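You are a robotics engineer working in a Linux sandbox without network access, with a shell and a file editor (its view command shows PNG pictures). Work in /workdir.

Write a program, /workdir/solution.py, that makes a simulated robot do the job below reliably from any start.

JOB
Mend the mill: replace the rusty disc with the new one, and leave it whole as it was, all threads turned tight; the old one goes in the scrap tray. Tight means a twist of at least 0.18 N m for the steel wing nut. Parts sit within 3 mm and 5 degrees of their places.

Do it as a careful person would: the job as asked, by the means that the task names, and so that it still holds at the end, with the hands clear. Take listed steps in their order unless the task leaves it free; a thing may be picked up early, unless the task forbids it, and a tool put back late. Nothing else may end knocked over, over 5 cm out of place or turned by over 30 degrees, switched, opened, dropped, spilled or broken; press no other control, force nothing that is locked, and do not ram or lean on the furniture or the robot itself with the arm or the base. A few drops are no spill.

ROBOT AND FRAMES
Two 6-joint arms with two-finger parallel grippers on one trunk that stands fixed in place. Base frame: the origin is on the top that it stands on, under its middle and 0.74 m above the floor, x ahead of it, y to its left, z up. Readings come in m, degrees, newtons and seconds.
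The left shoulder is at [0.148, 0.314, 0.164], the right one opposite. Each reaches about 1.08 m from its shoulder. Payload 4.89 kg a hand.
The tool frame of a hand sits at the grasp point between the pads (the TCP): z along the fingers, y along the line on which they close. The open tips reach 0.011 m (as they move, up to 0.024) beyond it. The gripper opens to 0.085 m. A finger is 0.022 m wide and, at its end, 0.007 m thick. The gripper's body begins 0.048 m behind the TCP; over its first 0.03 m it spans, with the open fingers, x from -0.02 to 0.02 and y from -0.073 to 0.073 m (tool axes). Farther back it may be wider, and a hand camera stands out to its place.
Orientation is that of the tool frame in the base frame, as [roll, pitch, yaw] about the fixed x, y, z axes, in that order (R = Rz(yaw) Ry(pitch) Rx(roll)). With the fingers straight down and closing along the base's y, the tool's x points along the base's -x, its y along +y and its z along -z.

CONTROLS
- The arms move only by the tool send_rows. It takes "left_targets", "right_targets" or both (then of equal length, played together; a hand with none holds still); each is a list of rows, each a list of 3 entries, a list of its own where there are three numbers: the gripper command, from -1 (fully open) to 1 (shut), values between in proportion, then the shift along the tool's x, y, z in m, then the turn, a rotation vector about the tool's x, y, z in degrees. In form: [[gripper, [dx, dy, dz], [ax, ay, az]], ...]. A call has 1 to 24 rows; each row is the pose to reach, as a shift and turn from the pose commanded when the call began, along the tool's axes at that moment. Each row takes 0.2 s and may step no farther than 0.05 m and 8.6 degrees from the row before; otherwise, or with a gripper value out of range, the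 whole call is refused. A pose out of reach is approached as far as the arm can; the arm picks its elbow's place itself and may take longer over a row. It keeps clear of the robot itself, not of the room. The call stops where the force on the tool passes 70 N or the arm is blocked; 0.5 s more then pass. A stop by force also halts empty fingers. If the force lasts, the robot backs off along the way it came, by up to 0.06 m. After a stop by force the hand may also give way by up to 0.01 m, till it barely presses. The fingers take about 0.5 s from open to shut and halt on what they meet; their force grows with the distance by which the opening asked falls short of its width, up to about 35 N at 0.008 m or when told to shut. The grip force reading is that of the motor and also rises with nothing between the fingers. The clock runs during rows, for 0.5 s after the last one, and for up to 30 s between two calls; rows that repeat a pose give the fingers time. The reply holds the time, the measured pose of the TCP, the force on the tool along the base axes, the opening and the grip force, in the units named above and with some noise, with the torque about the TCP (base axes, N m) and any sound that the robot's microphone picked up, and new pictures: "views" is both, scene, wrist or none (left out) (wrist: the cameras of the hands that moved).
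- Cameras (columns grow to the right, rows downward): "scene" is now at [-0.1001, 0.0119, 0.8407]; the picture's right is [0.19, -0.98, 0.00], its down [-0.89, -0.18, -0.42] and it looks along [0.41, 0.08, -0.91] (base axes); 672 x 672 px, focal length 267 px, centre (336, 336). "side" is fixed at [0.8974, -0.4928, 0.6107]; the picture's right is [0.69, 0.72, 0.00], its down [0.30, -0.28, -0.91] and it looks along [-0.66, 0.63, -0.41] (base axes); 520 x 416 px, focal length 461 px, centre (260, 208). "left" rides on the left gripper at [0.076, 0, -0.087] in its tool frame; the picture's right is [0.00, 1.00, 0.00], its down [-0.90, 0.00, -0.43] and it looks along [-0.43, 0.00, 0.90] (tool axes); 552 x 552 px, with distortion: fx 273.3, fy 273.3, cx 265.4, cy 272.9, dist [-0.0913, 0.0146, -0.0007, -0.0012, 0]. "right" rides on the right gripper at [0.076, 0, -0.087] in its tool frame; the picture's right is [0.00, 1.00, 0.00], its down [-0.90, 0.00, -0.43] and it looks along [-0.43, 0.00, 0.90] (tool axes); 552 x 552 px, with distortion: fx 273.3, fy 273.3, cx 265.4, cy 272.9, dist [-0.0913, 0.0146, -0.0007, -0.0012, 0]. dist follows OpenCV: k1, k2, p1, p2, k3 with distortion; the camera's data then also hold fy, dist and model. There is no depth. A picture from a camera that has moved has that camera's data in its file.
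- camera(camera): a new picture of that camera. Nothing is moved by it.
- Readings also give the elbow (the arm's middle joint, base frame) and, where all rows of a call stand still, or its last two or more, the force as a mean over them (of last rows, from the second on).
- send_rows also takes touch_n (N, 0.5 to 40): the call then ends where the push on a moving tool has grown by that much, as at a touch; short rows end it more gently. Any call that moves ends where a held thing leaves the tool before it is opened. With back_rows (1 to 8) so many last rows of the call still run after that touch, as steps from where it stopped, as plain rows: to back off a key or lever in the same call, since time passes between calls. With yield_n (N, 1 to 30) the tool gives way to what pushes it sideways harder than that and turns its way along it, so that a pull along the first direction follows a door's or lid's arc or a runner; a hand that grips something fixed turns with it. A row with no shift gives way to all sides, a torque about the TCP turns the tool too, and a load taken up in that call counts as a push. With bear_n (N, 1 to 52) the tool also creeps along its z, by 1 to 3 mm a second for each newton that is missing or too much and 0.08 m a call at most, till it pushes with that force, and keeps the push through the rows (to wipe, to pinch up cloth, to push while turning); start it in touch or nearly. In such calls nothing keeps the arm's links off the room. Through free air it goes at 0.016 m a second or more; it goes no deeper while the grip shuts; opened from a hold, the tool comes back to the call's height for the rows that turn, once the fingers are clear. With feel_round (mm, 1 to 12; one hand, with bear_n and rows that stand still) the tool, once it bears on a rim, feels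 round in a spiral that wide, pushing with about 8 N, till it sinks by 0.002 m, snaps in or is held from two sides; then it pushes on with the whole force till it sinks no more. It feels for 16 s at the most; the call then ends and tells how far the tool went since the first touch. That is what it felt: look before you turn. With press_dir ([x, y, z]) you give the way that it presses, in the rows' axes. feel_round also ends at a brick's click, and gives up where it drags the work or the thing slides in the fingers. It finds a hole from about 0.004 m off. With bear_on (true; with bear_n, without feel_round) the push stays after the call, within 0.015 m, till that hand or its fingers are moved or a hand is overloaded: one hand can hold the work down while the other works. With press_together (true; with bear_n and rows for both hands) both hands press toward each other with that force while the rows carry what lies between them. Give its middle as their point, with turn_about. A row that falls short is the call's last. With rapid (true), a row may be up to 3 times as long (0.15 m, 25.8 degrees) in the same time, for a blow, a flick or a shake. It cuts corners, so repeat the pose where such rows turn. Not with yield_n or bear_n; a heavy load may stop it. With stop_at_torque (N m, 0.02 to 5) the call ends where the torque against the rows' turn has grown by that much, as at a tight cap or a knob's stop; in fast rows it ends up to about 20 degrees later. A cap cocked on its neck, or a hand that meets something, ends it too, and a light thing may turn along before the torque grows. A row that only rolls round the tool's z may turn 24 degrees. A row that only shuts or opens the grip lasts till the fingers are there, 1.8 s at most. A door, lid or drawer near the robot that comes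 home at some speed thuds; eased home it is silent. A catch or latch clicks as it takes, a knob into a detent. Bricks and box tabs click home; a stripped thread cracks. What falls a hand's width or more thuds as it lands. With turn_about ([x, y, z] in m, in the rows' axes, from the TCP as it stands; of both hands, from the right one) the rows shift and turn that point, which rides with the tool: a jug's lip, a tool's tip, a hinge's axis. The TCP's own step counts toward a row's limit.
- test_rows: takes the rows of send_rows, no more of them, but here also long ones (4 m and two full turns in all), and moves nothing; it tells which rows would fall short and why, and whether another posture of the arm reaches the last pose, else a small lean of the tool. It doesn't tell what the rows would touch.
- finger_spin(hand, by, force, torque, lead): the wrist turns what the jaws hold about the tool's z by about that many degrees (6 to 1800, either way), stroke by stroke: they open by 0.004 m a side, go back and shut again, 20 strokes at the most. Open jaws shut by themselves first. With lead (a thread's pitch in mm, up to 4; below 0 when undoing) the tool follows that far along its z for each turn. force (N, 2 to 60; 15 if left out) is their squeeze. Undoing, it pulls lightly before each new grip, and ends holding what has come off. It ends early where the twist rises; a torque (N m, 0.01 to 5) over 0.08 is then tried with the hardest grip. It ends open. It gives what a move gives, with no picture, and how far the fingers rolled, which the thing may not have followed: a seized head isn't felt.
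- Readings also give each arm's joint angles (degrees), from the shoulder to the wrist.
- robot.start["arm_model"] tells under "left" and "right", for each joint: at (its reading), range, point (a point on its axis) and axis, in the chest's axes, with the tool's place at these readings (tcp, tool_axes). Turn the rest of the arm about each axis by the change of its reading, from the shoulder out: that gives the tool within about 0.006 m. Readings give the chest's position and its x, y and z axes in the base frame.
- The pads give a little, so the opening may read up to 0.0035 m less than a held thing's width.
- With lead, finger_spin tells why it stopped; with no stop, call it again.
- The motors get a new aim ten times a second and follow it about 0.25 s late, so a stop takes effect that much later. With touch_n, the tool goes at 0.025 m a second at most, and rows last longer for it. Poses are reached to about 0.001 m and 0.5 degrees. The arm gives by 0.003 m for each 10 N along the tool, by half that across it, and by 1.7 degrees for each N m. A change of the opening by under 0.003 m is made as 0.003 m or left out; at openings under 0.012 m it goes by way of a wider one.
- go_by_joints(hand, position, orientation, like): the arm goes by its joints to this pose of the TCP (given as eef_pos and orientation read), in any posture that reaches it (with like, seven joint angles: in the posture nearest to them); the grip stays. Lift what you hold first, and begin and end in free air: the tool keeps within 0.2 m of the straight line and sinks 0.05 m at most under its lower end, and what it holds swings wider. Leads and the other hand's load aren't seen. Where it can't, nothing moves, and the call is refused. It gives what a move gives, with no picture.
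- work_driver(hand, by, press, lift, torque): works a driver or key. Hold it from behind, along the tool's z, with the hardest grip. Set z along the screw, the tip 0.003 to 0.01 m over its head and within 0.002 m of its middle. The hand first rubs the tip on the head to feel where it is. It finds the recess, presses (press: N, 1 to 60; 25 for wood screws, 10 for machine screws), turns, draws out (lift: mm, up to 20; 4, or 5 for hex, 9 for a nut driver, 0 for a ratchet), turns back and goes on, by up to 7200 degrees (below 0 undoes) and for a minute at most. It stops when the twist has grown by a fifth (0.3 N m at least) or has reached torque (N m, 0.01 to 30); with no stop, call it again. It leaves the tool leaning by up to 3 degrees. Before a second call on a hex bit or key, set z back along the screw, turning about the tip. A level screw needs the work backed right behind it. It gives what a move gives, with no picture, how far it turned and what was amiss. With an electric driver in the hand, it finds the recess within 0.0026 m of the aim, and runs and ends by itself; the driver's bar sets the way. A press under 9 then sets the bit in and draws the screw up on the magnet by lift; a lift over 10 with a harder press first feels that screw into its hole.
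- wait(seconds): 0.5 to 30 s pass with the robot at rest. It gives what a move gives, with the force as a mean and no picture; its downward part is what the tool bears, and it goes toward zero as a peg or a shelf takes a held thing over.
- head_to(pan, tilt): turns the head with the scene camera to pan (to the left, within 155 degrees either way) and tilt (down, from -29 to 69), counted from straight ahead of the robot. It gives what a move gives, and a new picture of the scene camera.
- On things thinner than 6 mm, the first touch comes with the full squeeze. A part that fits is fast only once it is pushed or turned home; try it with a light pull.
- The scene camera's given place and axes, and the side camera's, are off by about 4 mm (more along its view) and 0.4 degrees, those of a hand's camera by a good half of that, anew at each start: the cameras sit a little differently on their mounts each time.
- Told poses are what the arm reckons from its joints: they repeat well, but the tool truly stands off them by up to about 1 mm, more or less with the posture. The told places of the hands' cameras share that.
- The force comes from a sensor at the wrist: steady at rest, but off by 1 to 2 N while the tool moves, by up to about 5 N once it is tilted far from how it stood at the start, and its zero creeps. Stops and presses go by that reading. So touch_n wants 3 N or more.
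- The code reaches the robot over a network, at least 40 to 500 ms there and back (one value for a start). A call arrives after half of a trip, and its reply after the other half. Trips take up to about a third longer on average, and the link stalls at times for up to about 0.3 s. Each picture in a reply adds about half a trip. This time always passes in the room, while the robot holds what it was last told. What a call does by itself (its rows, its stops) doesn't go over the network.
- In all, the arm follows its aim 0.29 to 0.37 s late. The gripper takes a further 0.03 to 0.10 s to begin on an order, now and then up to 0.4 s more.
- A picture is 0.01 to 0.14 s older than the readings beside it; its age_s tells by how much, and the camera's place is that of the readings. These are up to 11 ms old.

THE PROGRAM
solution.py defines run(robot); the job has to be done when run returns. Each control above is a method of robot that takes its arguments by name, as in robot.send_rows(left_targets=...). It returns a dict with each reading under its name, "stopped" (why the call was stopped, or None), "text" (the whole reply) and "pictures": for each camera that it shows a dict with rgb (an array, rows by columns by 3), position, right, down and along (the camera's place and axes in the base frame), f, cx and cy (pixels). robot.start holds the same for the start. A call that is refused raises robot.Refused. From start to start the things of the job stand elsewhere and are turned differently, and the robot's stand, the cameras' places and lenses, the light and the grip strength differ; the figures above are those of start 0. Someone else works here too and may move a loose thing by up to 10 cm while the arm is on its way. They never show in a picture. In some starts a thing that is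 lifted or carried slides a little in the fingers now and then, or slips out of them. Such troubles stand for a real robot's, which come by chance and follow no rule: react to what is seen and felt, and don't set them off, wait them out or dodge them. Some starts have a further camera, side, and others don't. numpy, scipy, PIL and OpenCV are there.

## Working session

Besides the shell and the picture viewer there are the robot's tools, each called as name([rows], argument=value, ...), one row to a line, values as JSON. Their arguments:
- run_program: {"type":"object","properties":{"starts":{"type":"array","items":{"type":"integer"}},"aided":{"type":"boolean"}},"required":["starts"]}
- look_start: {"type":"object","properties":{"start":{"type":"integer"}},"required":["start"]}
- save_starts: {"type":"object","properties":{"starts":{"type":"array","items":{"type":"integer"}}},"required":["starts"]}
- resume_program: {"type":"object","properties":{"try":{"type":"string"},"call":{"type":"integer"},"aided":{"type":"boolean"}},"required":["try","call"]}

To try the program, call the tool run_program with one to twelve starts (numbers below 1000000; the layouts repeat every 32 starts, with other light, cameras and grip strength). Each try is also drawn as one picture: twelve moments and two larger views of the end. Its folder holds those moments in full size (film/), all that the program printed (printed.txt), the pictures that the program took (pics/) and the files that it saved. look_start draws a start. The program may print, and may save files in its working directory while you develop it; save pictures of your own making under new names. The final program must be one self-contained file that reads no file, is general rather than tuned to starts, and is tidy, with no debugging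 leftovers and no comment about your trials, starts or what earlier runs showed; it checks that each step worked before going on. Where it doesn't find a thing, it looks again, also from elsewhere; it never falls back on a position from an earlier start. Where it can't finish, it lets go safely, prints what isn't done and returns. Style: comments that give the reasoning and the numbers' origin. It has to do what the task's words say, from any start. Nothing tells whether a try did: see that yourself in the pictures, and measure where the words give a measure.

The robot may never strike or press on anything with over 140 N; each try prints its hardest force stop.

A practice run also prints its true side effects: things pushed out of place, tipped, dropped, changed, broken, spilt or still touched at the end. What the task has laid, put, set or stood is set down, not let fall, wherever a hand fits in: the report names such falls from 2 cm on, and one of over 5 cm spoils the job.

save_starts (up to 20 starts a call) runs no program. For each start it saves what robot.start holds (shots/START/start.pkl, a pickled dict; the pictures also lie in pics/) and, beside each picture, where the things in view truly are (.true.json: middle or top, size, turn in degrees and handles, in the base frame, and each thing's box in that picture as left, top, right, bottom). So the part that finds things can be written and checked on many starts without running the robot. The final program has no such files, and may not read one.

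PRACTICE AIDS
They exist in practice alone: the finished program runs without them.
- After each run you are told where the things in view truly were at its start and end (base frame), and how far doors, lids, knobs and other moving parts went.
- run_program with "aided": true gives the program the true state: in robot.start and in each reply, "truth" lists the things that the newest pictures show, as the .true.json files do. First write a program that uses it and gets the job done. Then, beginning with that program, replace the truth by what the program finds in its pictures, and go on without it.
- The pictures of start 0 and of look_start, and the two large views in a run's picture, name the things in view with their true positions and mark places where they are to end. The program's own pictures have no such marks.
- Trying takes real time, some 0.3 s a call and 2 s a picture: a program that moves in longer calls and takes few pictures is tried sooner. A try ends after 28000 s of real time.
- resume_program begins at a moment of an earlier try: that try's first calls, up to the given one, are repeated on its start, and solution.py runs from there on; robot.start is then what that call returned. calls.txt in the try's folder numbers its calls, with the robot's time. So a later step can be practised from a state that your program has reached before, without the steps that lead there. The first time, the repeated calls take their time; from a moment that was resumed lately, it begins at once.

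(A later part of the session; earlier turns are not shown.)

```bash
cd /workdir; cat src/1_base.py src/3_hand.py; cat x_log.py x_test.py x_drop.py build.sh
```

```text
"""Mend a hand mill: swap its rusty grinding disc for the new one.

Two wing nuts clamp a yoke over the disc. One arm does the work while the other stands aside:

1. It finds the mill, the new disc and the scrap tray with its hand camera.
2. It winds both nuts off and stands them by the bench's edge.
3. It draws the yoke back on its studs, lifts the rusty disc out and lays it in the tray.
4. It pushes the new disc onto the shaft and the yoke home.
5. It winds both nuts on again and tightens them, measuring the twist with the wrist's force sensor.

The robot's camera post and the arm's own foot leave little room, and the controller doesn't know
the room, so the program has its own model of both and plans every way. Each step checks its result;
after a slip or a miss it looks where things are now and begins again.
"""

from collections import namedtuple
from contextlib import suppress
from functools import partial, reduce
from itertools import chain, product

import cv2
import numpy as np
from scipy import ndimage
from scipy.spatial import ConvexHull
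from scipy.spatial.transform import Rotation

# Lengths are in metres and angles in degrees; a pose is a 4 x 4 matrix.
MM = 0.001
X, Y, Z = np.eye(3)


class Trouble(Exception):
    """A step went wrong; the text says how. A new look and a new try may mend it."""


class NoRoom(Trouble):
    """No pose or way keeps clear of everything. Nothing has moved."""


class Slip(Trouble):
    """What was held has left the fingers, or its place between them."""


# ---------------------------------------------------------------- geometry

def norm(v):
    return np.sqrt(np.einsum("...i,...i->...", v, v))


def unit(v):
    v = np.asarray(v, float)
    return v / np.maximum(norm(v), 1e-12)[..., None]


def pose(place=(0, 0, 0), axes=np.eye(3)):
    result = np.eye(4)
    result[:3, :3], result[:3, 3] = axes, place
    return result


def shift(x=0.0, y=0.0, z=0.0):
    return pose((x, y, z))


def turn(axis, angle):
    return pose(axes=Rotation.from_rotvec(unit(axis) * np.radians(angle)).as_matrix())


def aimed(place, z, x):
    """The pose whose z is given and whose x is as near as can be to the one given."""
    z = unit(z)
    x = unit(x - z * np.dot(x, z))
    return pose(place, np.column_stack([x, np.cross(z, x), z]))


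def inverse(a):
    return np.linalg.inv(a)


def carry(a, points):
    """Points given in the frame of pose a, in the frame that a is given in."""
    return np.asarray(points, float) @ a[:3, :3].T + a[:3, 3]


def twist(a):
    """The rotation vector of a pose, or of each of many."""
    return np.degrees(Rotation.from_matrix(a[..., :3, :3]).as_rotvec())


def straight(a, b, step, angle=8.0):
    """Evenly spaced poses on the straight way from a (left out) to b."""
    move, spin = b[:3, 3] - a[:3, 3], twist(inverse(a) @ b)
    count = int(max(1, np.ceil(norm(move) / step), np.ceil(norm(spin) / angle)))
    return [pose(move * t) @ a @ turn(spin, norm(spin) * t) for t in np.arange(1, count + 1) / count]


# A solid is a function that gives the signed distance of points from it.

def capsule(a, b, radius):
    a, way = np.asarray(a, float), np.subtract(b, a)

    def distance(points):
        off = points - a
        part = np.clip(off @ way / max(way @ way, 1e-12), 0, 1)
        return norm(off - part[..., None] * way) - radius
    return distance


def outside(*beyond):
    """Distance from a body, given how far points lie beyond each of its square-set faces."""
    return np.sqrt(sum(np.maximum(b, 0) ** 2 for b in beyond)) + np.minimum(reduce(np.maximum, beyond), 0)


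def cylinder(a, b, radius):
    middle, axis, half = np.add(a, b) / 2, unit(np.subtract(b, a)), norm(np.subtract(b, a)) / 2

    def distance(points):
        off = points - middle
        along = off @ axis
        return outside(np.abs(along) - half, norm(off - along[..., None] * axis) - radius)
    return distance


def box(frame, low, high):
    back, middle, half = inverse(frame), np.add(low, high) / 2, np.subtract(high, low) / 2

    def distance(points):
        return outside(*np.moveaxis(np.abs(carry(back, points) - middle) - half, -1, 0))
    return distance


# ---------------------------------------------------------------- moving a hand

def thinned(poses, count):
    """At most so many of the poses, the last one among them."""
    return [poses[index] for index in np.unique(np.linspace(len(poses) - 1, 0, count).round().astype(int))]


class Link:
    """The robot, with its newest readings and the solids that stand round it."""

    def __init__(self, robot):
        self.robot, self.latest = robot, robot.start
        self.things = {}                               # name -> solids, to keep clear of
        self.shapes = {}                               # name -> shape and frame, for what pictures show
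        self.over_bench = None                         # the space above the bench, as a solid
        self.random = np.random.default_rng(0)
        self.doubt = 0.0                               # how much chance enters into choices, so that a new try differs
        self.hands = {name: Hand(self, name) for name in ("left", "right")}

    def call(self, control, **arguments):
        try:
            reply = getattr(self.robot, control)(**arguments)
        except self.robot.Refused as refusal:
            raise Trouble(f"the robot refused a move ({refusal})") from None
        self.latest = {**self.latest, **reply}         # a picture comes without readings
        return reply

    def record(self, name, shape, frame, solids):
        self.things[name], self.shapes[name] = solids, (shape, frame)

    def forget(self, name):
        self.things.pop(name, None)
        self.shapes.pop(name, None)

    def frame(self, name):
        return self.shapes[name][1]

    def solids(self, without=()):
        return [solid for name, solids in self.things.items() if name not in without for solid in solids]

    def elbow_room(self, points, without=(), heights=(0.02,)):
        """How far it is to all that stands on the bench, from some points taken at those heights."""
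        solids = self.solids(("room", *without)) + post_solids() + [hand.arm.foot() for hand in self.hands.values()]
        return np.min([solid(points * (1, 1, 0) + height * Z) for solid in solids for height in heights], 0)

    def peril(self, points):
        """How bad it is to carry a part at some points: if it slips, it skips by a third of its fall."""
        height = np.maximum(points[:, 2], 0.02)
        free = np.minimum(self.elbow_room(points) - 0.04, -self.over_bench(points) - 0.01)
        return 1 + 25 * height + 5 * np.exp(-np.maximum(free, 0) / (0.3 * height))


class Hand:
    """One arm with its gripper and camera."""

    def __init__(self, link, name):
        self.link, self.name, self.arm = link, name, Arm(link.latest, name)
        self.aim = self.pose                           # the pose commanded last; rows count from it
        self.opening = FULL_WIDTH                      # the width commanded last
        self.load = None                               # balls round what it holds, in the tool frame
        self.mount_error = np.eye(4)                   # how the camera sits off its told place

    def reading(self, name):
        return np.array(self.link.latest[f"{self.name}_{name}"], float)

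    @property
    def pose(self):
        return pose(self.reading("eef_pos"),
                    Rotation.from_euler("xyz", self.reading("orientation"), degrees=True).as_matrix())

    @property
    def joints(self):
        return np.delete(self.reading("joint angles"), 2)

    @property
    def width(self):
        return float(self.reading("width"))

    @property
    def other(self):
        return next(hand for hand in self.link.hands.values() if hand is not self)

    @property
    def solids(self):
        return self.arm.solids(self.joints, self.width)

    def room(self, width=None, load=None, without=()):
        """A function that gives the gap round this arm for postures, as things stand now."""
        balls = gripper_balls(self.width if width is None else width)
        body, things = post_solids() + self.other.solids, self.link.solids(without)
        if load is None:
            return lambda joints: self.arm.room(joints, balls, body, things)
        # A load is kept over the bench, where it can be found again if it slips.
        return lambda joints: np.fmin(self.arm.room(joints, np.vstack([balls, load]), body, things),
                                      -self.link.over_bench(self.arm.tools(joints)[:, :3, 3]) - 0.02)

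    def gaps(self, ways, width, without=()):
        """The least gap round the arm along each of some ways (equally long lists of poses).

        width is the fingers' opening: one for all poses of a way, or one for each.
        """
        if not len(ways):
            return np.zeros(0)
        joints = self.arm.solve(ways).reshape(len(ways), -1, 6)
        # A joint that would have to unwind by a full turn on the way rules that way out.
        gaps = np.where((np.abs(np.diff(joints, axis=1)) > 90).any((1, 2)), -1.0, 1.0)
        for step, opening in enumerate(np.broadcast_to(width, joints.shape[1])):
            left = gaps > 0
            gaps[left] = np.minimum(gaps[left], self.room(opening, without=without)(joints[left, step]))
        return gaps

    def choices(self, options, way, cost, width, without=(), enough=0.012, least=0, low=False):
        """The options whose ways are clear, by most room (up to enough) less their cost (in m).

        On a low way the bench is always near the finger tips, so there it counts for less.
        """
        ways = np.array([way(*option) for option in options])
        gaps = self.gaps(ways, width, without)
        clear = np.flatnonzero(gaps > least)
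        if low:
            gaps[clear] = np.minimum(4 * gaps[clear], self.gaps(ways[clear], width, ("room", *without)))
        merit = np.minimum(gaps, enough) + self.link.doubt * self.link.random.random(len(gaps))
        for index in sorted(clear, key=lambda index: cost(*options[index]) - merit[index])[:25]:
            poses = ways[index]
            # Ask the controller too, for a way 2 mm nearer to the pole than is planned.
            nearer = [pose(2 * MM * unit(((-0.04, 0, 0) - carry(p, -0.09 * Z)) * (1, 1, 0))) @ p for p in poses]
            lead = self.route(nearer[0], self.room(without=self.link.things))
            if lead is not None and self.allows(thinned(lead, 12) + thinned(nearer, 12)):
                yield options[index]

    def best(self, options, way, cost, purpose, **what):
        for option in self.choices(options, way, cost, **what):
            return option
        raise NoRoom(f"there is no room to {purpose}")

    def rows(self, poses):
        rows, grip, last = [], 1 - 2 * self.opening / FULL_WIDTH, np.zeros(3)
        for step in inverse(self.aim) @ np.array(poses):
            spin = twist(step)                         # past half a turn it has to go on, not flip over
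            last = min((spin + whole * unit(spin) for whole in (0, -360, 360)), key=lambda v: norm(v - last))
            rows.append([grip, step[:3, 3].tolist(), last.tolist()])
        return {f"{self.name}_targets": rows}

    def allows(self, poses):
        """Whether the controller, which has a check of its own, would play these poses."""
        try:
            return "fall short" not in self.link.robot.test_rows(**self.rows(thinned(poses, 24)))["text"]
        except self.link.robot.Refused:
            return False

    def send(self, poses, **options):
        """Play the poses as rows. Tells whether a stop that was asked for ended them early."""
        for first in range(0, len(poses), 24):
            part = poses[first:first + 24]
            reply = self.link.call("send_rows", **self.rows(part), **options)
            why = reply["stopped"] or ("a pose was out of reach" if "out of reach" in reply["text"] else "")
            if "row's line" in why:                    # a touch leaves the aim on the way
                way = [p for a, b in zip([self.aim] + part, part) for p in straight(a, b, 0.2 * MM)]
                self.aim = min(way, key=lambda p, at=self.pose: norm(p[:3, 3] - at[:3, 3]))
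            else:
                self.aim = self.pose if why or "bear_n" in options else part[-1]
            if self.load is not None and ("left the tool" in why or self.width < 2 * MM):
                self.check_load()
            if any(word in why for word in ("its limit", "blocked", "out of reach")):
                raise Trouble(why)
            if why:
                return True
        return False

    def check_load(self):
        """The load has moved in the fingers: shut them to feel whether it is gone."""
        load, self.load = self.load, None
        self.grip(0)
        if self.width < 2 * MM:
            raise Slip("a part slipped out of the fingers")
        self.load = load
        raise Slip("a part shifted in the fingers")

    def line(self, goal, step=0.015, **options):
        return self.send(straight(self.aim, goal, step), **options)

    def move(self, by, step=0.015, **options):
        return self.line(pose(by) @ self.aim, step, **options)

    def grip(self, width):
        self.opening = width
        self.send([self.aim])

    def route(self, goal, room, *how):
        """Rows along a planned way to a pose, or None."""
        start, end = self.arm.solve([self.aim, goal])
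        start = self.joints if np.isnan(start[0]) else start
        way = plan(self.arm, start, end, room, *how) if room(end)[0] > 0 else None
        if way is None:
            return None
        # The arm lags and so cuts corners: rows are no longer than the gap round it allows.
        way = np.vstack([between(a, b, 2 * MM) for a, b in zip(way, way[1:])])
        tools, stride = self.arm.tools(way), np.clip(room(way), 0.015, 0.042)
        poses, last = [self.aim], way[0]
        for joints, tool, most in zip(way, tools, stride):
            step = inverse(poses[-1]) @ tool
            if (norm(step[:3, 3]) > most or norm(twist(step)) > 7.0
                    or norm((joints - last) * SWEEP) > 1.5 * most):
                poses.append(tool)
                last = joints
        return poses[1:] + straight(poses[-1], goal, 0.045, 8.4)

    def travel(self, goal, opening=None):
        """Go to a pose through free air; the fingers may change meanwhile."""
        if opening is not None:
            self.opening = opening
        room = self.room(max(self.width, self.opening), self.load)
        for seed in range(4):
            poses = self.route(goal, room, seed, None if self.load is None else self.link.peril)
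            if poses is not None and self.allows(poses):
                self.send(poses)
                return self.settle()
        raise NoRoom(f"no free way was found for the {self.name} arm")

    def settle(self):
        """In free air, take out what the tool is off its aim, so that errors don't add up."""
        goal, off = self.aim, inverse(self.aim) @ self.pose
        if norm(off[:3, 3]) > 0.8 * MM or norm(twist(off)) > 0.5:
            self.aim = self.pose
            self.line(goal)

    def force(self, goal):
        """Go to a pose close by and give the force on the tool there, as a mean over 0.6 s."""
        self.send([goal] * 4)
        return self.reading("wrist_force")


# development logging (never part of the final file)
import traceback,time,pickle,sys
np.set_printoptions(precision=1,suppress=True,linewidth=200)
LOGF=open('log.txt','w')
def log(*a): print(*a,file=LOGF,flush=True)
def tlist(d):
    t=d.get('truth') or []
    return t.get('things',[]) if isinstance(t,dict) else t
def tshow(d,keys=('nut','disc','yoke')):
    return ' '.join('%s%s/%s'%(x['name'].split()[-1][0] if 'disc' not in x['name'] else x['name'][0].upper(),[round(v*1e3) for v in x['centre']],x.get('tilt')) for x in tlist(d) if any(k in x['name'] for k in keys)).replace(', ',',')
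_call=Link.call
NCALL=[0]
def call(s,control,**k):
    d=_call(s,control,**k);NCALL[0]+=1
    why=d.get('stopped') or ''
    if 'out of reach' in d.get('text',''): why+=str([l for l in d['text'].split('\n') if 'out of reach' in l])
    snd=[l for l in d.get('text','').split('\n') if 'sound' in l.lower() or 'hear' in l.lower()]
    h='left' if 'left_targets' in k else 'right'
    if 'feel_round' in k: log('    FEEL',[l for l in d['text'].split('\n') if 'feel' in l or 'felt' in l or 'touch' in l])
    if (why or snd) and control=='send_rows':
        log('    #%d'%NCALL[0],d['time_s'],why.replace('the force on the tool ','').split(';')[0][:170].replace('changed by as much as was asked','touch').replace(' (%s hand)'%h,''),snd or '',np.array(d[h+'_eef_pos'])*1e3,d[h+'_wrist_force'],d[h+'_width'])
    return d
Link.call=call
def allows(s,p):
    NCALL[0]+=1;p=thinned(p,24)
    try: text=s.link.robot.test_rows(**s.rows(p))["text"]
    except s.link.robot.Refused as e: text='fall short REFUSED '+str(e)
    r="fall short" not in text
    if not r: log('    refused #%d'%NCALL[0],p[-1][:3,3]*1e3,sys._getframe(1).f_code.co_name,text[:120].replace('\n',' '))
    return r
Hand.allows=allows
def short(x):
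    if isinstance(x,np.ndarray) and x.shape==(4,4): return '<%s up%.2f y%.0f>'%((x[:3,3]*1e3).round(1),x[2,2],np.degrees(np.arctan2(x[1,0],x[0,0])))
    if isinstance(x,(tuple,list)): return '('+','.join(map(short,x[:4]))+')'
    if isinstance(x,(float,np.floating)): return '%.3g'%x
    return str(x) if isinstance(x,(str,int,np.integer,bool,np.bool_,type(None))) else '.'
def wrap(cls,name,truth=True):
    f=getattr(cls,name)
    def g(s,*a,**k):
        t=time.process_time();r=f(s,*a,**k);d=s.link.latest;h=getattr(s,'hand',None)
        log('  ',name,[x for x in a if isinstance(x,(str,int))],'->',short(r),'#%d'%NCALL[0],d['time_s'],'cpu%.0f'%(time.process_time()-t),*(['w %.1f'%(h.width*1e3),tshow(d)] if truth else []));return r
    setattr(cls,name,g)
for n in('clasp','let_go'): wrap(Handler,n)
for n in('run_down','poke','tighten'): wrap(Job,n,False)
for n in('spot','spot_mill','measure_mill'): wrap(Eyes,n,False)
wrap(Handler,'landing',False)
def truth_error(s,kind,f):
    c=carry(f,kind.shape.middle);T=[np.array(t.get('centre') or t['top']) for t in tlist(s.link.latest) if {id(NUT):'nut',id(DISC):'disc',id(TRAY):'nix'}[id(kind)] in t['name']]
    return min(((c-t)*1e3 for t in T),key=lambda v:norm(v[:2]),default=None)
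_find=Eyes.find
def find(s,name,kind):
    n=len(SHOTS);f=_find(s,name,kind);log('   find',name,short(f),'err',truth_error(s,kind,f),'views',len(SHOTS)-n,'proof %.2f'%proof([LAST[0]],kind.shape,f,[name]),'#%d'%NCALL[0],s.link.latest['time_s']);return f
Eyes.find=find
_on=Eyes.on_axis
def on_axis(s,name,kind,home,far):
    n=len(SHOTS);r=_on(s,name,kind,home,far)
    if len(SHOTS)>n: log('   on_axis',name,short(r),'views',len(SHOTS)-n,'match %.2f'%match([LAST[0]],kind.shape,home@shift(z=r[0])@turn(Z,r[1]),[name])[0] if r else '','#%d'%NCALL[0],tshow(s.link.latest))
    return r
Eyes.on_axis=on_axis
SHOTS=[];LAST=[None];SHOTF=open('shots.pk','wb')
_shoot=Eyes.shoot
def shoot(s,hand):
    v=LAST[0]=_shoot(s,hand);d=s.link.latest;f=sys._getframe(1)
    while f.f_code.co_name in('look','look_round'): f=f.f_back
    SHOTS.append(0);pic=dict(d['pictures'][hand.name]);pic['rgb']=cv2.imencode('.png',pic['rgb'])[1]
    pickle.dump(dict(tag=f.f_code.co_name+' '+str(f.f_locals.get('name','')),call=NCALL[0],hand=hand.name,pic=pic,truth=tlist(d),tool=hand.pose,width=hand.width,mount=hand.mount_error,mill=s.mill,bench=s.bench,frames={k:x[1] for k,x in s.link.shapes.items()},joints={h.name:h.joints for h in s.link.hands.values()}),SHOTF);SHOTF.flush()
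    return v
Eyes.shoot=shoot
_best=Hand.best
def best(s,options,way,cost,purpose,**w):
    o=_best(s,options,way,cost,purpose,**w)
    if purpose!='look' and 'park' not in purpose: log('   best',purpose,short(o),'gap %.0f'%(s.gaps([way(*o)],w['width'],w.get('without',()))[0]*1e3))
    return o
Hand.best=best
_persist=Job.persist
def persist(s,step):
    def logged():
        try: step()
        except Exception as e:
            log('FAIL',repr(e),'#%d'%NCALL[0],s.link.latest['time_s'],' < '.join(f.name for f in traceback.extract_tb(e.__traceback__)[::-1]),tshow(s.link.latest));raise
    r=_persist(s,logged);log('DONE' if r else 'GAVE UP',getattr(step,'func',step).__name__,'#%d'%NCALL[0],s.link.latest['time_s'],'cpu %.0f'%time.process_time(),tshow(s.link.latest));return r
Job.persist=persist

_force=Hand.force
def force(s,goal):
    r=_force(s,goal);f=sys._getframe(1)
    if f.f_code.co_name=='press_wing':
        l=f.f_locals;F=(r-l['rest'])@l['nut'][:3,:3];e=carry(inverse(l['nut'])@s.pose,l['edge']);PW.append('%.0f@%.0f/%.0fN'%(100*np.cross(e,F)[2],np.degrees(np.arctan2(-e[1],e[0])),norm(F)))
    return r
Hand.force=force;PW=[]
_pw=Job.press_wing
def press_wing(s,*a):
    PW.clear();r=_pw(s,*a);log('    press',r,' '.join(PW));return r
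Job.press_wing=press_wing
_pick=Handler.pick_up
def pick_up(s,name,kind,frame,hold,*a):
    log('   pick',name,short(frame),'tilt %.0f'%np.degrees(np.arccos(np.clip(-(frame@hold)[2,2],-1,1))),'to axis %.0f'%np.degrees(np.arccos(np.clip(-hold[2,2],-1,1))),short(a));return _pick(s,name,kind,frame,hold,*a)
Handler.pick_up=pick_up

# development only: drops parts near tight places and gets them back
FORCE=[0]
_drag=Handler.drag
def drag(s,hand,name,kind):
    if FORCE[0]==2 and hand is s.hand: raise NoRoom('forced')
    f=s.link.frame(name);t0=tshow(s.link.latest,(name[-3:],));_drag(s,hand,name,kind)
    log('   DRAG',hand.name,name,short(f),'->',short(s.link.frame(name)),'tilt %.0f'%np.degrees(np.arccos(-hand.aim[2,2])),'#%d'%NCALL[0])
Handler.drag=drag
_choices=Hand.choices
def choices(s,options,way,cost,*a,**k):
    if FORCE[0] and sys._getframe(1).f_code.co_name=='transfer': return iter(())
    return _choices(s,options,way,cost,*a,**k)
Hand.choices=choices
def run(robot):
    job=Job(robot);link=job.link;rng=np.random.default_rng(int(abs(robot.start['right_eef_pos'][0]*1e4+robot.start['left_eef_pos'][1]*1e5)))
    for step in (job.eyes.survey,job.prepare,lambda:job.ready('new disc',DISC),partial(job.undo_nut,'first nut')):
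        if not job.persist(step): return
    hand=job.hand;sg=np.sign(hand.arm.shoulder[1]);res=[]
    for i in range(6):
        name,kind=('first nut',NUT) if i<4 else ('new disc',DISC)
        if link.latest['time_s']>1050: break
        def drop():
            job.pick_up(name,kind,job.ready(name,kind),job.holds[name],kind.opening,kind.gauge);hand.move(.02*Z)
            P=[]
            while len(P)<12:
                p=carry(job.eyes.bench,(-rng.uniform(.13,.33),0,0));p[1]=sg*rng.uniform(.03,.34)
                if kind.radius+.01<link.elbow_room(p)<kind.radius+.06: P.append(p+Z*rng.uniform(.07,.11))
            T=[(pose(p)@turn(Z,a)@side_hold(t,0,.024),k*.01+1e-5*t+.002*rng.random()) for k,p in enumerate(P) for a in range(0,360,45) for t in (0,25,45)]
            tool,_=hand.best(T,lambda t,c:[t],lambda t,c:c,'look',width=.06,least=.012)
            hand.travel(tool);hand.load=None;hand.grip(hand.width+.025);log('    DROPPED at',tool[:3,3]*1e3);hand.grip(hand.opening);job.free_hand()
        def probe():
            f=job.eyes.find(name,kind);FORCE[0]=1+(i in(1,4));link.doubt=.01
            try: job.transfer(name,kind,[])
            finally: FORCE[0]=0
        try:
            job.free_hand();drop();probe();job.eyes.find(name,kind)
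        except Trouble as e: log('TEST',repr(e),'#%d'%NCALL[0],tshow(link.latest));res.append('T')
        ok=False
        for k in range(3):
            link.doubt=.003*k
            try: job.free_hand();job.ready(name,kind);ok=True;break
            except Trouble as e:
                log('FAIL',repr(e),'#%d'%NCALL[0],tshow(link.latest));res.append('f')
                if link.latest['time_s']>1200: break
        res.append('ok' if ok else 'LOST');log('CYCLE',i,ok,link.latest['time_s'])
        if not ok: break
    print(res)

# development only: lets parts fall on purpose, to practise getting them back
DROP=dict(load=None,left=-1,n=0,rng=None)
_snd=Hand.send
def send(s,poses,**o):
    D=DROP
    if s.load is None: return _snd(s,poses,**o)
    if D['rng'] is None: D['rng']=np.random.default_rng(int(abs(s.link.robot.start['right_eef_pos'][0]*1e4+s.link.robot.start['left_eef_pos'][1]*1e5)))
    if D['load'] is not s.load: D['load']=s.load;D['left']=int(D['rng'].integers(0,42)) if D['rng'].random()<DROP_P and D['n']<DROP_MAX else 10**6
    if o or len(poses)<=D['left']:
        if not o: D['left']-=len(poses)
        return _snd(s,poses,**o)
    k=D['left'];D['n']+=1
    if k: _snd(s,poses[:k])
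    L=s.load;s.load=None;s.opening=min(s.width+.025,.085);log('    DROPPED at',s.pose[:3,3]*1e3);_snd(s,poses[k:k+3]);s.load=L;s.check_load()
Hand.send=send
DROP_P,DROP_MAX=.4,4
#!/bin/bash
# build.sh [extra files]: concatenates the modules into solution.py
cd /workdir; cat "$@" > solution.py; python3 -m py_compile solution.py && wc -l solution.py
```

```bash
cd /workdir; ./build.sh src/*.py x_log.py; sed -n 280,337p src/7_job.py; cp -r src old/src_046
```

```text
2164 solution.py

class Job(Handler):
    def __init__(self, robot):
        super().__init__(robot)
        self.seats = {}                                # part -> its frame on the mill in the side hold
        self.slide = 0.0                               # how far the yoke is out
        self.last_sleeve = 0

    def on_mill(self, side, out, lean=0):
        return self.eyes.mill @ shift(0, side * STUD, out) @ turn(Z, lean)

    @property
    def outward(self):
        return self.eyes.mill[:3, 2]

    def lean_of(self, name):
        return twist(inverse(self.eyes.mill) @ self.seats[name])[2]

    # ---- getting ready

    def prepare(self):
        """Find the loose things, and make sure before a nut is touched that all parts can be handled."""
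        for name, side in NUTS.items():
            NUT.record(self.link, name, self.on_mill(side, 0))
        self.eyes.find("tray", TRAY)
        self.eyes.find("new disc", DISC)
        for name, side in NUTS.items():
            options = product((75, 79, 83), range(-45, 46, 5), (0.017, 0.012, 0.007))
            self.choose_hold(name, NUT, side, THREAD, options, [name])
        self.link.things["open yoke"] = yoke_solids(self.eyes.mill, YOKE_OUT)
        try:
            options = product(range(66, 79, 2), range(-24, 25, 4), (0.013, 0.009))
            self.choose_hold("new disc", DISC, 0, DISC_HOME, options, ["rusty disc", "yoke", *NUTS])
        finally:
            self.link.forget("open yoke")
        self.holds["rusty disc"], self.seats["rusty disc"] = self.holds["new disc"], self.seats["new disc"]

    def way_off(self, kind, tool):
        """From a part's seat to where it is off its stud or shaft, and from there into the open."""
        off = pose(self.outward * (DISC_OUT if kind is DISC else NUT_OFF - THREAD)) @ tool
        return off, raised(off, 0.06) if kind is DISC else backed(off)

    def choose_hold(self, name, kind, side, out, options, without):
        """Of some tilts, leans and depths, choose the side hold for a part: deep and steep if can be."""
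        def way(tilt, lean, depth):
            tool = self.on_mill(side, out, lean) @ side_hold(tilt, kind.pad_height, depth)
            off, clear = self.way_off(kind, tool)
            return [backed(tool), tool, off, (off + clear) / 2, clear, off]
        tilt, lean, depth = self.hand.best(
            list(options), way, lambda tilt, lean, depth: 1e-4 * abs(lean) + 3e-4 * tilt - 0.4 * depth,
            f"handle the {name}", width=[kind.opening] * 2 + [kind.gauge] * 4, without=without)
        self.holds[name], self.seats[name] = side_hold(tilt, kind.pad_height, depth), self.on_mill(side, out, lean)

    # ---- off the mill and on again

    def take_off(self, name, kind, landing, out=0):
        """Draw a part off its stud or shaft, where it sits so far out from its seat, and set it down."""
        hand, hold = self.hand, self.holds[name]
```

run_program(starts=[224,226,227,228,230,241,243,246,247,249,253,255], aided=true)

```text
start 224: the program ran to its end; ended at 937 s after 462 calls; force stops 0; side effects: none; picture: runs/046_start224/film.png
truly, at the start (base frame, m): new disc middle [0.135, 0.173, 0.021], turned -25.0 degrees; mill yoke middle [0.108, 0.1, 0.124], turned 0.0 degrees; steel wing nut middle [0.134, 0.16, 0.125], turned -3.0 degrees; steel wing nut middle [0.134, 0.04, 0.125], turned -3.0 degrees; rusty disc middle [0.092, 0.1, 0.124], turned -180.0 degrees; nix scrap top [0.145, -0.12, 0.004], turned 87.0 degrees
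truly, at the end (base frame, m): new disc middle [0.092, 0.1, 0.124], turned 90.0 degrees; mill yoke middle [0.107, 0.1, 0.124], turned 36.0 degrees; steel wing nut middle [0.134, 0.16, 0.125], turned -90.0 degrees; steel wing nut middle [0.134, 0.04, 0.125], turned -90.0 degrees; rusty disc middle [0.141, -0.117, 0.025], turned -45.0 degrees; nix scrap top [0.145, -0.12, 0.004], turned 87.0 degrees; hand mill crank middle [-0.115, 0.101, 0.053], turned to 0.0 degrees (shut 0.0, open 360.0); scrap tray middle [0.145, -0.12, 0.015], turned 87.0 degrees
truly, parts that move: hand mill crank turns from 0 (shut) to 360 (open) degrees: 0 at the start, 0 to 0 on the way, 0 at the end
Trouble: a part shifted in the fingers.
The mill is mended.

start 226: the program ran to its end; ended at 832 s after 426 calls; force stops 0; side effects: none; picture: runs/046_start226/film.png
truly, at the start (base frame, m): new disc middle [0.057, -0.188, 0.021], turned 73.0 degrees; mill yoke middle [0.092, -0.1, 0.124], turned 180.0 degrees; steel wing nut middle [0.066, -0.16, 0.125], turned 177.0 degrees; steel wing nut middle [0.066, -0.04, 0.125], turned 177.0 degrees; rusty disc middle [0.108, -0.1, 0.124], turned 0.0 degrees; nix scrap top [0.168, 0.08, 0.004], turned -84.0 degrees; hand mill crank middle [0.315, -0.101, 0.053], turned to 0.0 degrees (shut 0.0, open 360.0); leaflet middle [0.373, 0.174, 0.133], turned -91.0 degrees
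truly, at the end (base frame, m): new disc middle [0.108, -0.1, 0.124], turned -90.0 degrees; mill yoke middle [0.093, -0.1, 0.124], turned -122.0 degrees; steel wing nut middle [0.066, -0.16, 0.125], turned 90.0 degrees; steel wing nut middle [0.066, -0.04, 0.125], turned 90.0 degrees; rusty disc middle [0.172, 0.077, 0.025], turned 125.0 degrees; nix scrap top [0.168, 0.08, 0.004], turned -84.0 degrees; hand mill crank middle [0.315, -0.101, 0.053], turned to 0.0 degrees (shut 0.0, open 360.0); scrap tray middle [0.168, 0.08, 0.015], turned -84.0 degrees
truly, parts that move: hand mill crank turns from 0 (shut) to 360 (open) degrees: 0 at the start, 0 to 0 on the way, 0 at the end
The mill is mended.

start 227: the program ran to its end; ended at 950 s after 455 calls; force stops 0; side effects: none; picture: runs/046_start227/film.png
truly, at the start (base frame, m): new disc middle [0.325, 0.02, 0.021], turned 133.0 degrees; mill yoke middle [0.092, 0.1, 0.124], turned 180.0 degrees; steel wing nut middle [0.066, 0.04, 0.125], turned 177.0 degrees; steel wing nut middle [0.066, 0.16, 0.125], turned 177.0 degrees; rusty disc middle [0.108, 0.1, 0.124], turned 0.0 degrees; nix scrap top [0.038, 0.191, 0.004], turned -73.0 degrees; leaflet middle [0.426, 0.418, 0.133], turned -90.0 degrees; hand mill crank middle [0.315, 0.099, 0.053], turned to 0.0 degrees (shut 0.0, open 360.0)
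truly, at the end (base frame, m): new disc middle [0.108, 0.1, 0.124], turned 90.0 degrees; mill yoke middle [0.093, 0.1, 0.124], turned -88.0 degrees; steel wing nut middle [0.066, 0.04, 0.125], turned -90.0 degrees; steel wing nut middle [0.066, 0.16, 0.125], turned 90.0 degrees; rusty disc middle [0.043, 0.191, 0.025], turned 131.0 degrees; nix scrap top [0.038, 0.191, 0.004], turned -73.0 degrees; hand mill crank middle [0.315, 0.099, 0.053], turned to 0.0 degrees (shut 0.0, open 360.0); scrap tray middle [0.038, 0.191, 0.015], turned -73.0 degrees
truly, parts that move: hand mill crank turns from 0 (shut) to 360 (open) degrees: 0 at the start, 0 to 0 on the way, 0 at the end
The mill is mended.

start 228: the program ran to its end; ended at 928 s after 449 calls; force stops 0; side effects: none; picture: runs/046_start228/film.png
truly, at the start (base frame, m): new disc middle [0.301, -0.201, 0.021], turned 93.0 degrees; mill yoke middle [0.093, -0.1, 0.124], turned -180.0 degrees; steel wing nut middle [0.066, -0.16, 0.125], turned 177.0 degrees; steel wing nut middle [0.066, -0.04, 0.125], turned 177.0 degrees; rusty disc middle [0.108, -0.1, 0.124], turned 0.0 degrees; nix scrap top [0.209, 0.169, 0.004], turned -94.0 degrees; leaflet middle [0.438, 0.241, 0.133], turned -89.0 degrees; hand mill crank middle [0.315, -0.101, 0.053], turned to 0.0 degrees (shut 0.0, open 360.0)
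truly, at the end (base frame, m): new disc middle [0.108, -0.1, 0.124], turned 90.0 degrees; mill yoke middle [0.093, -0.1, 0.124], turned -127.0 degrees; steel wing nut middle [0.066, -0.16, 0.125], turned 90.0 degrees; steel wing nut middle [0.066, -0.04, 0.125], turned 90.0 degrees; rusty disc middle [0.213, 0.168, 0.025], turned 162.0 degrees; nix scrap top [0.209, 0.169, 0.004], turned -94.0 degrees; hand mill crank middle [0.315, -0.101, 0.053], turned to 0.0 degrees (shut 0.0, open 360.0)
truly, parts that move: hand mill crank turns from 0 (shut) to 360 (open) degrees: 0 at the start, 0 to 0 on the way, 0 at the end
The mill is mended.

start 230: the program ran to its end; ended at 984 s after 433 calls; force stops 0; side effects: none; picture: runs/046_start230/film.png
truly, at the start (base frame, m): new disc middle [0.093, -0.184, 0.021], turned -39.0 degrees; mill yoke middle [0.092, 0.0, 0.124], turned -180.0 degrees; steel wing nut middle [0.066, -0.06, 0.125], turned 177.0 degrees; steel wing nut middle [0.066, 0.06, 0.125], turned 177.0 degrees; rusty disc middle [0.108, 0.0, 0.124], turned 0.0 degrees; nix scrap top [0.022, 0.142, 0.004], turned -92.0 degrees; leaflet middle [0.434, 0.243, 0.133], turned -87.0 degrees; hand mill crank middle [0.315, -0.001, 0.053], turned to 0.0 degrees (shut 0.0, open 360.0)
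truly, at the end (base frame, m): new disc middle [0.108, 0.0, 0.124], turned -90.0 degrees; mill yoke middle [0.093, 0.0, 0.124], turned -83.0 degrees; steel wing nut middle [0.066, -0.06, 0.125], turned 90.0 degrees; steel wing nut middle [0.066, 0.06, 0.125], turned 90.0 degrees; rusty disc middle [0.024, 0.139, 0.025], turned 155.0 degrees; nix scrap top [0.022, 0.142, 0.004], turned -92.0 degrees; hand mill crank middle [0.315, -0.001, 0.053], turned to 0.0 degrees (shut 0.0, open 360.0); scrap tray middle [0.022, 0.142, 0.015], turned -92.0 degrees
truly, parts that move: hand mill crank turns from 0 (shut) to 360 (open) degrees: 0 at the start, 0 to 0 on the way, 0 at the end
The mill is mended.

start 241: the program ran to its end; ended at 906 s after 433 calls; force stops 0; side effects: none; picture: runs/046_start241/film.png
truly, at the start (base frame, m): new disc middle [0.259, -0.176, 0.021], turned -42.0 degrees; mill yoke middle [0.093, -0.05, 0.124], turned -180.0 degrees; steel wing nut middle [0.066, -0.11, 0.125], turned 177.0 degrees; steel wing nut middle [0.066, 0.01, 0.125], turned 177.0 degrees; rusty disc middle [0.108, -0.05, 0.124], turned 0.0 degrees; nix scrap top [0.04, 0.149, 0.004], turned -95.0 degrees; leaflet middle [0.449, 0.222, 0.133], turned -96.0 degrees; hand mill crank middle [0.315, -0.051, 0.053], turned to 0.0 degrees (shut 0.0, open 360.0)
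truly, at the end (base frame, m): new disc middle [0.108, -0.05, 0.124], turned 90.0 degrees; mill yoke middle [0.093, -0.05, 0.124], turned -83.0 degrees; steel wing nut middle [0.066, -0.11, 0.125], turned 90.0 degrees; steel wing nut middle [0.066, 0.01, 0.125], turned -90.0 degrees; rusty disc middle [0.044, 0.143, 0.025], turned 148.0 degrees; nix scrap top [0.04, 0.149, 0.004], turned -95.0 degrees; scrap tray middle [0.04, 0.149, 0.015], turned -95.0 degrees; hand mill crank middle [0.315, -0.051, 0.053], turned to 0.0 degrees (shut 0.0, open 360.0)
truly, parts that move: hand mill crank turns from 0 (shut) to 360 (open) degrees: 0 at the start, 0 to 0 on the way, 0 at the end
The mill is mended.

start 243: the program ran to its end; ended at 938 s after 459 calls; force stops 0; side effects: none; picture: runs/046_start243/film.png
truly, at the start (base frame, m): new disc middle [0.024, -0.115, 0.021], turned 107.0 degrees; mill yoke middle [0.092, 0.05, 0.124], turned 180.0 degrees; steel wing nut middle [0.066, -0.01, 0.125], turned 177.0 degrees; steel wing nut middle [0.066, 0.11, 0.125], turned 177.0 degrees; rusty disc middle [0.108, 0.05, 0.124], turned 0.0 degrees; leaflet middle [0.372, 0.379, 0.133], turned -97.0 degrees
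truly, at the end (base frame, m): new disc middle [0.108, 0.05, 0.124], turned 90.0 degrees; mill yoke middle [0.093, 0.05, 0.124], turned -54.0 degrees; steel wing nut middle [0.066, -0.01, 0.125], turned -90.0 degrees; steel wing nut middle [0.066, 0.11, 0.125], turned 90.0 degrees; rusty disc middle [0.073, 0.146, 0.025], turned 121.0 degrees; nix scrap top [0.066, 0.153, 0.004], turned -81.0 degrees; scrap tray middle [0.066, 0.153, 0.015], turned -81.0 degrees; hand mill crank middle [0.315, 0.049, 0.053], turned to 0.0 degrees (shut 0.0, open 360.0)
truly, parts that move: hand mill crank turns from 0 (shut) to 360 (open) degrees: 0 at the start, 0 to 0 on the way, 0 at the end
Trouble: a part slipped out of the fingers.
The mill is mended.

start 246: the program ran to its end; ended at 1099 s after 584 calls; force stops 0; side effects: none; picture: runs/046_start246/film.png
truly, at the start (base frame, m): new disc middle [0.03, -0.12, 0.021], turned -133.0 degrees; mill yoke middle [0.092, 0.0, 0.124], turned 180.0 degrees; steel wing nut middle [0.066, -0.06, 0.125], turned 177.0 degrees; steel wing nut middle [0.066, 0.06, 0.125], turned 177.0 degrees; rusty disc middle [0.108, 0.0, 0.124], turned 0.0 degrees; nix scrap top [0.127, 0.254, 0.004], turned -103.0 degrees; leaflet middle [0.368, 0.323, 0.133], turned -102.0 degrees
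truly, at the end (base frame, m): new disc middle [0.108, 0.0, 0.124], turned -90.0 degrees; mill yoke middle [0.093, 0.0, 0.124], turned -77.0 degrees; steel wing nut middle [0.066, -0.06, 0.125], turned 90.0 degrees; steel wing nut middle [0.066, 0.06, 0.125], turned -90.0 degrees; rusty disc middle [0.13, 0.254, 0.025], turned -155.0 degrees; nix scrap top [0.127, 0.254, 0.004], turned -103.0 degrees; hand mill crank middle [0.315, -0.001, 0.053], turned to 0.0 degrees (shut 0.0, open 360.0); scrap tray middle [0.127, 0.254, 0.015], turned -103.0 degrees
truly, parts that move: hand mill crank turns from 0 (shut) to 360 (open) degrees: 0 at the start, 0 to 0 on the way, 0 at the end
Trouble: a part slipped out of the fingers.
Trouble: a part slipped out of the fingers.
The mill is mended.

start 247: the program ran to its end; ended at 1085 s after 480 calls; force stops 0; side effects: none; picture: runs/046_start247/film.png
truly, at the start (base frame, m): new disc middle [0.118, -0.238, 0.021], turned -177.0 degrees; mill yoke middle [0.092, 0.0, 0.124], turned 180.0 degrees; steel wing nut middle [0.066, -0.06, 0.125], turned 177.0 degrees; steel wing nut middle [0.066, 0.06, 0.125], turned 177.0 degrees; rusty disc middle [0.108, 0.0, 0.124], turned 0.0 degrees; nix scrap top [0.138, 0.22, 0.004], turned -97.0 degrees; leaflet middle [0.357, 0.311, 0.133], turned -92.0 degrees; hand mill crank middle [0.315, -0.001, 0.053], turned to 0.0 degrees (shut 0.0, open 360.0)
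truly, at the end (base frame, m): new disc middle [0.108, 0.0, 0.124], turned 88.0 degrees; mill yoke middle [0.093, 0.0, 0.124], turned -93.0 degrees; steel wing nut middle [0.066, -0.06, 0.125], turned 90.0 degrees; steel wing nut middle [0.066, 0.06, 0.125], turned 90.0 degrees; rusty disc middle [0.14, 0.219, 0.025], turned -165.0 degrees; nix scrap top [0.138, 0.22, 0.004], turned -97.0 degrees; hand mill crank middle [0.315, -0.001, 0.053], turned to 0.0 degrees (shut 0.0, open 360.0); scrap tray middle [0.138, 0.22, 0.015], turned -97.0 degrees; leaflet middle [0.357, 0.311, 0.133], turned -92.0 degrees
truly, parts that move: hand mill crank turns from 0 (shut) to 360 (open) degrees: 0 at the start, 0 to 0 on the way, 0 at the end
Trouble: a part slipped out of the fingers.
The mill is mended.

start 249: the program ran to its end; ended at 1051 s after 469 calls; force stops 0; side effects: none; picture: runs/046_start249/film.png
truly, at the start (base frame, m): new disc middle [0.138, -0.163, 0.021], turned 173.0 degrees; mill yoke middle [0.092, 0.0, 0.124], turned 180.0 degrees; steel wing nut middle [0.066, -0.06, 0.125], turned 177.0 degrees; steel wing nut middle [0.066, 0.06, 0.125], turned 177.0 degrees; rusty disc middle [0.108, 0.0, 0.124], turned 0.0 degrees; nix scrap top [0.055, 0.181, 0.004], turned -114.0 degrees; leaflet middle [0.356, 0.352, 0.133], turned -78.0 degrees
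truly, at the end (base frame, m): new disc middle [0.108, 0.0, 0.124], turned 90.0 degrees; mill yoke middle [0.093, 0.0, 0.124], turned -80.0 degrees; steel wing nut middle [0.066, -0.06, 0.125], turned 90.0 degrees; steel wing nut middle [0.066, 0.06, 0.125], turned 90.0 degrees; rusty disc middle [0.058, 0.18, 0.025], turned 176.0 degrees; nix scrap top [0.055, 0.181, 0.004], turned -114.0 degrees; scrap tray middle [0.055, 0.181, 0.015], turned -114.0 degrees; hand mill crank middle [0.315, -0.001, 0.053], turned to 0.0 degrees (shut 0.0, open 360.0)
truly, parts that move: hand mill crank turns from 0 (shut) to 360 (open) degrees: 0 at the start, 0 to 0 on the way, 0 at the end
Trouble: a part slipped out of the fingers.
The mill is mended.

start 253: the program ran to its end; ended at 962 s after 477 calls; force stops 0; side effects: none; picture: runs/046_start253/film.png
truly, at the start (base frame, m): new disc middle [0.263, 0.0, 0.021], turned 139.0 degrees; mill yoke middle [0.092, 0.1, 0.124], turned 180.0 degrees; steel wing nut middle [0.066, 0.04, 0.125], turned 177.0 degrees; steel wing nut middle [0.066, 0.16, 0.125], turned 177.0 degrees; rusty disc middle [0.108, 0.1, 0.124], turned 0.0 degrees; nix scrap top [0.103, 0.268, 0.004], turned -84.0 degrees; leaflet middle [0.379, 0.365, 0.133], turned -80.0 degrees
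truly, at the end (base frame, m): new disc middle [0.108, 0.1, 0.124], turned 89.0 degrees; mill yoke middle [0.093, 0.1, 0.124], turned -86.0 degrees; steel wing nut middle [0.066, 0.04, 0.125], turned -90.0 degrees; steel wing nut middle [0.066, 0.16, 0.125], turned 90.0 degrees; rusty disc middle [0.106, 0.269, 0.025], turned 164.0 degrees; nix scrap top [0.103, 0.268, 0.004], turned -84.0 degrees; scrap tray middle [0.103, 0.268, 0.015], turned -84.0 degrees
truly, parts that move: hand mill crank turns from 0 (shut) to 360 (open) degrees: 0 at the start, 0 to 0 on the way, 0 at the end
Trouble: a part slipped out of the fingers.
The mill is mended.

start 255: the program ran to its end; ended at 887 s after 438 calls; force stops 0; side effects: none; picture: runs/046_start255/film.png
truly, at the start (base frame, m): new disc middle [0.169, -0.115, 0.021], turned -108.0 degrees; mill yoke middle [0.092, 0.0, 0.124], turned 180.0 degrees; steel wing nut middle [0.066, -0.06, 0.125], turned 177.0 degrees; steel wing nut middle [0.066, 0.06, 0.125], turned 177.0 degrees; rusty disc middle [0.108, 0.0, 0.124], turned 0.0 degrees; nix scrap top [0.059, 0.191, 0.004], turned -98.0 degrees; leaflet middle [0.421, 0.235, 0.133], turned -85.0 degrees; hand mill crank middle [0.315, -0.001, 0.053], turned to 0.0 degrees (shut 0.0, open 360.0)
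truly, at the end (base frame, m): new disc middle [0.107, 0.0, 0.124], turned -90.0 degrees; mill yoke middle [0.093, 0.0, 0.124], turned -91.0 degrees; steel wing nut middle [0.066, -0.06, 0.125], turned 90.0 degrees; steel wing nut middle [0.066, 0.06, 0.125], turned 90.0 degrees; rusty disc middle [0.061, 0.19, 0.025], turned -180.0 degrees; nix scrap top [0.059, 0.191, 0.004], turned -98.0 degrees; hand mill crank middle [0.315, -0.001, 0.053], turned to 0.0 degrees (shut 0.0, open 360.0); scrap tray middle [0.059, 0.191, 0.015], turned -98.0 degrees
truly, parts that move: hand mill crank turns from 0 (shut) to 360 (open) degrees: 0 at the start, 0 to 0 on the way, 0 at the end
The mill is mended.
```

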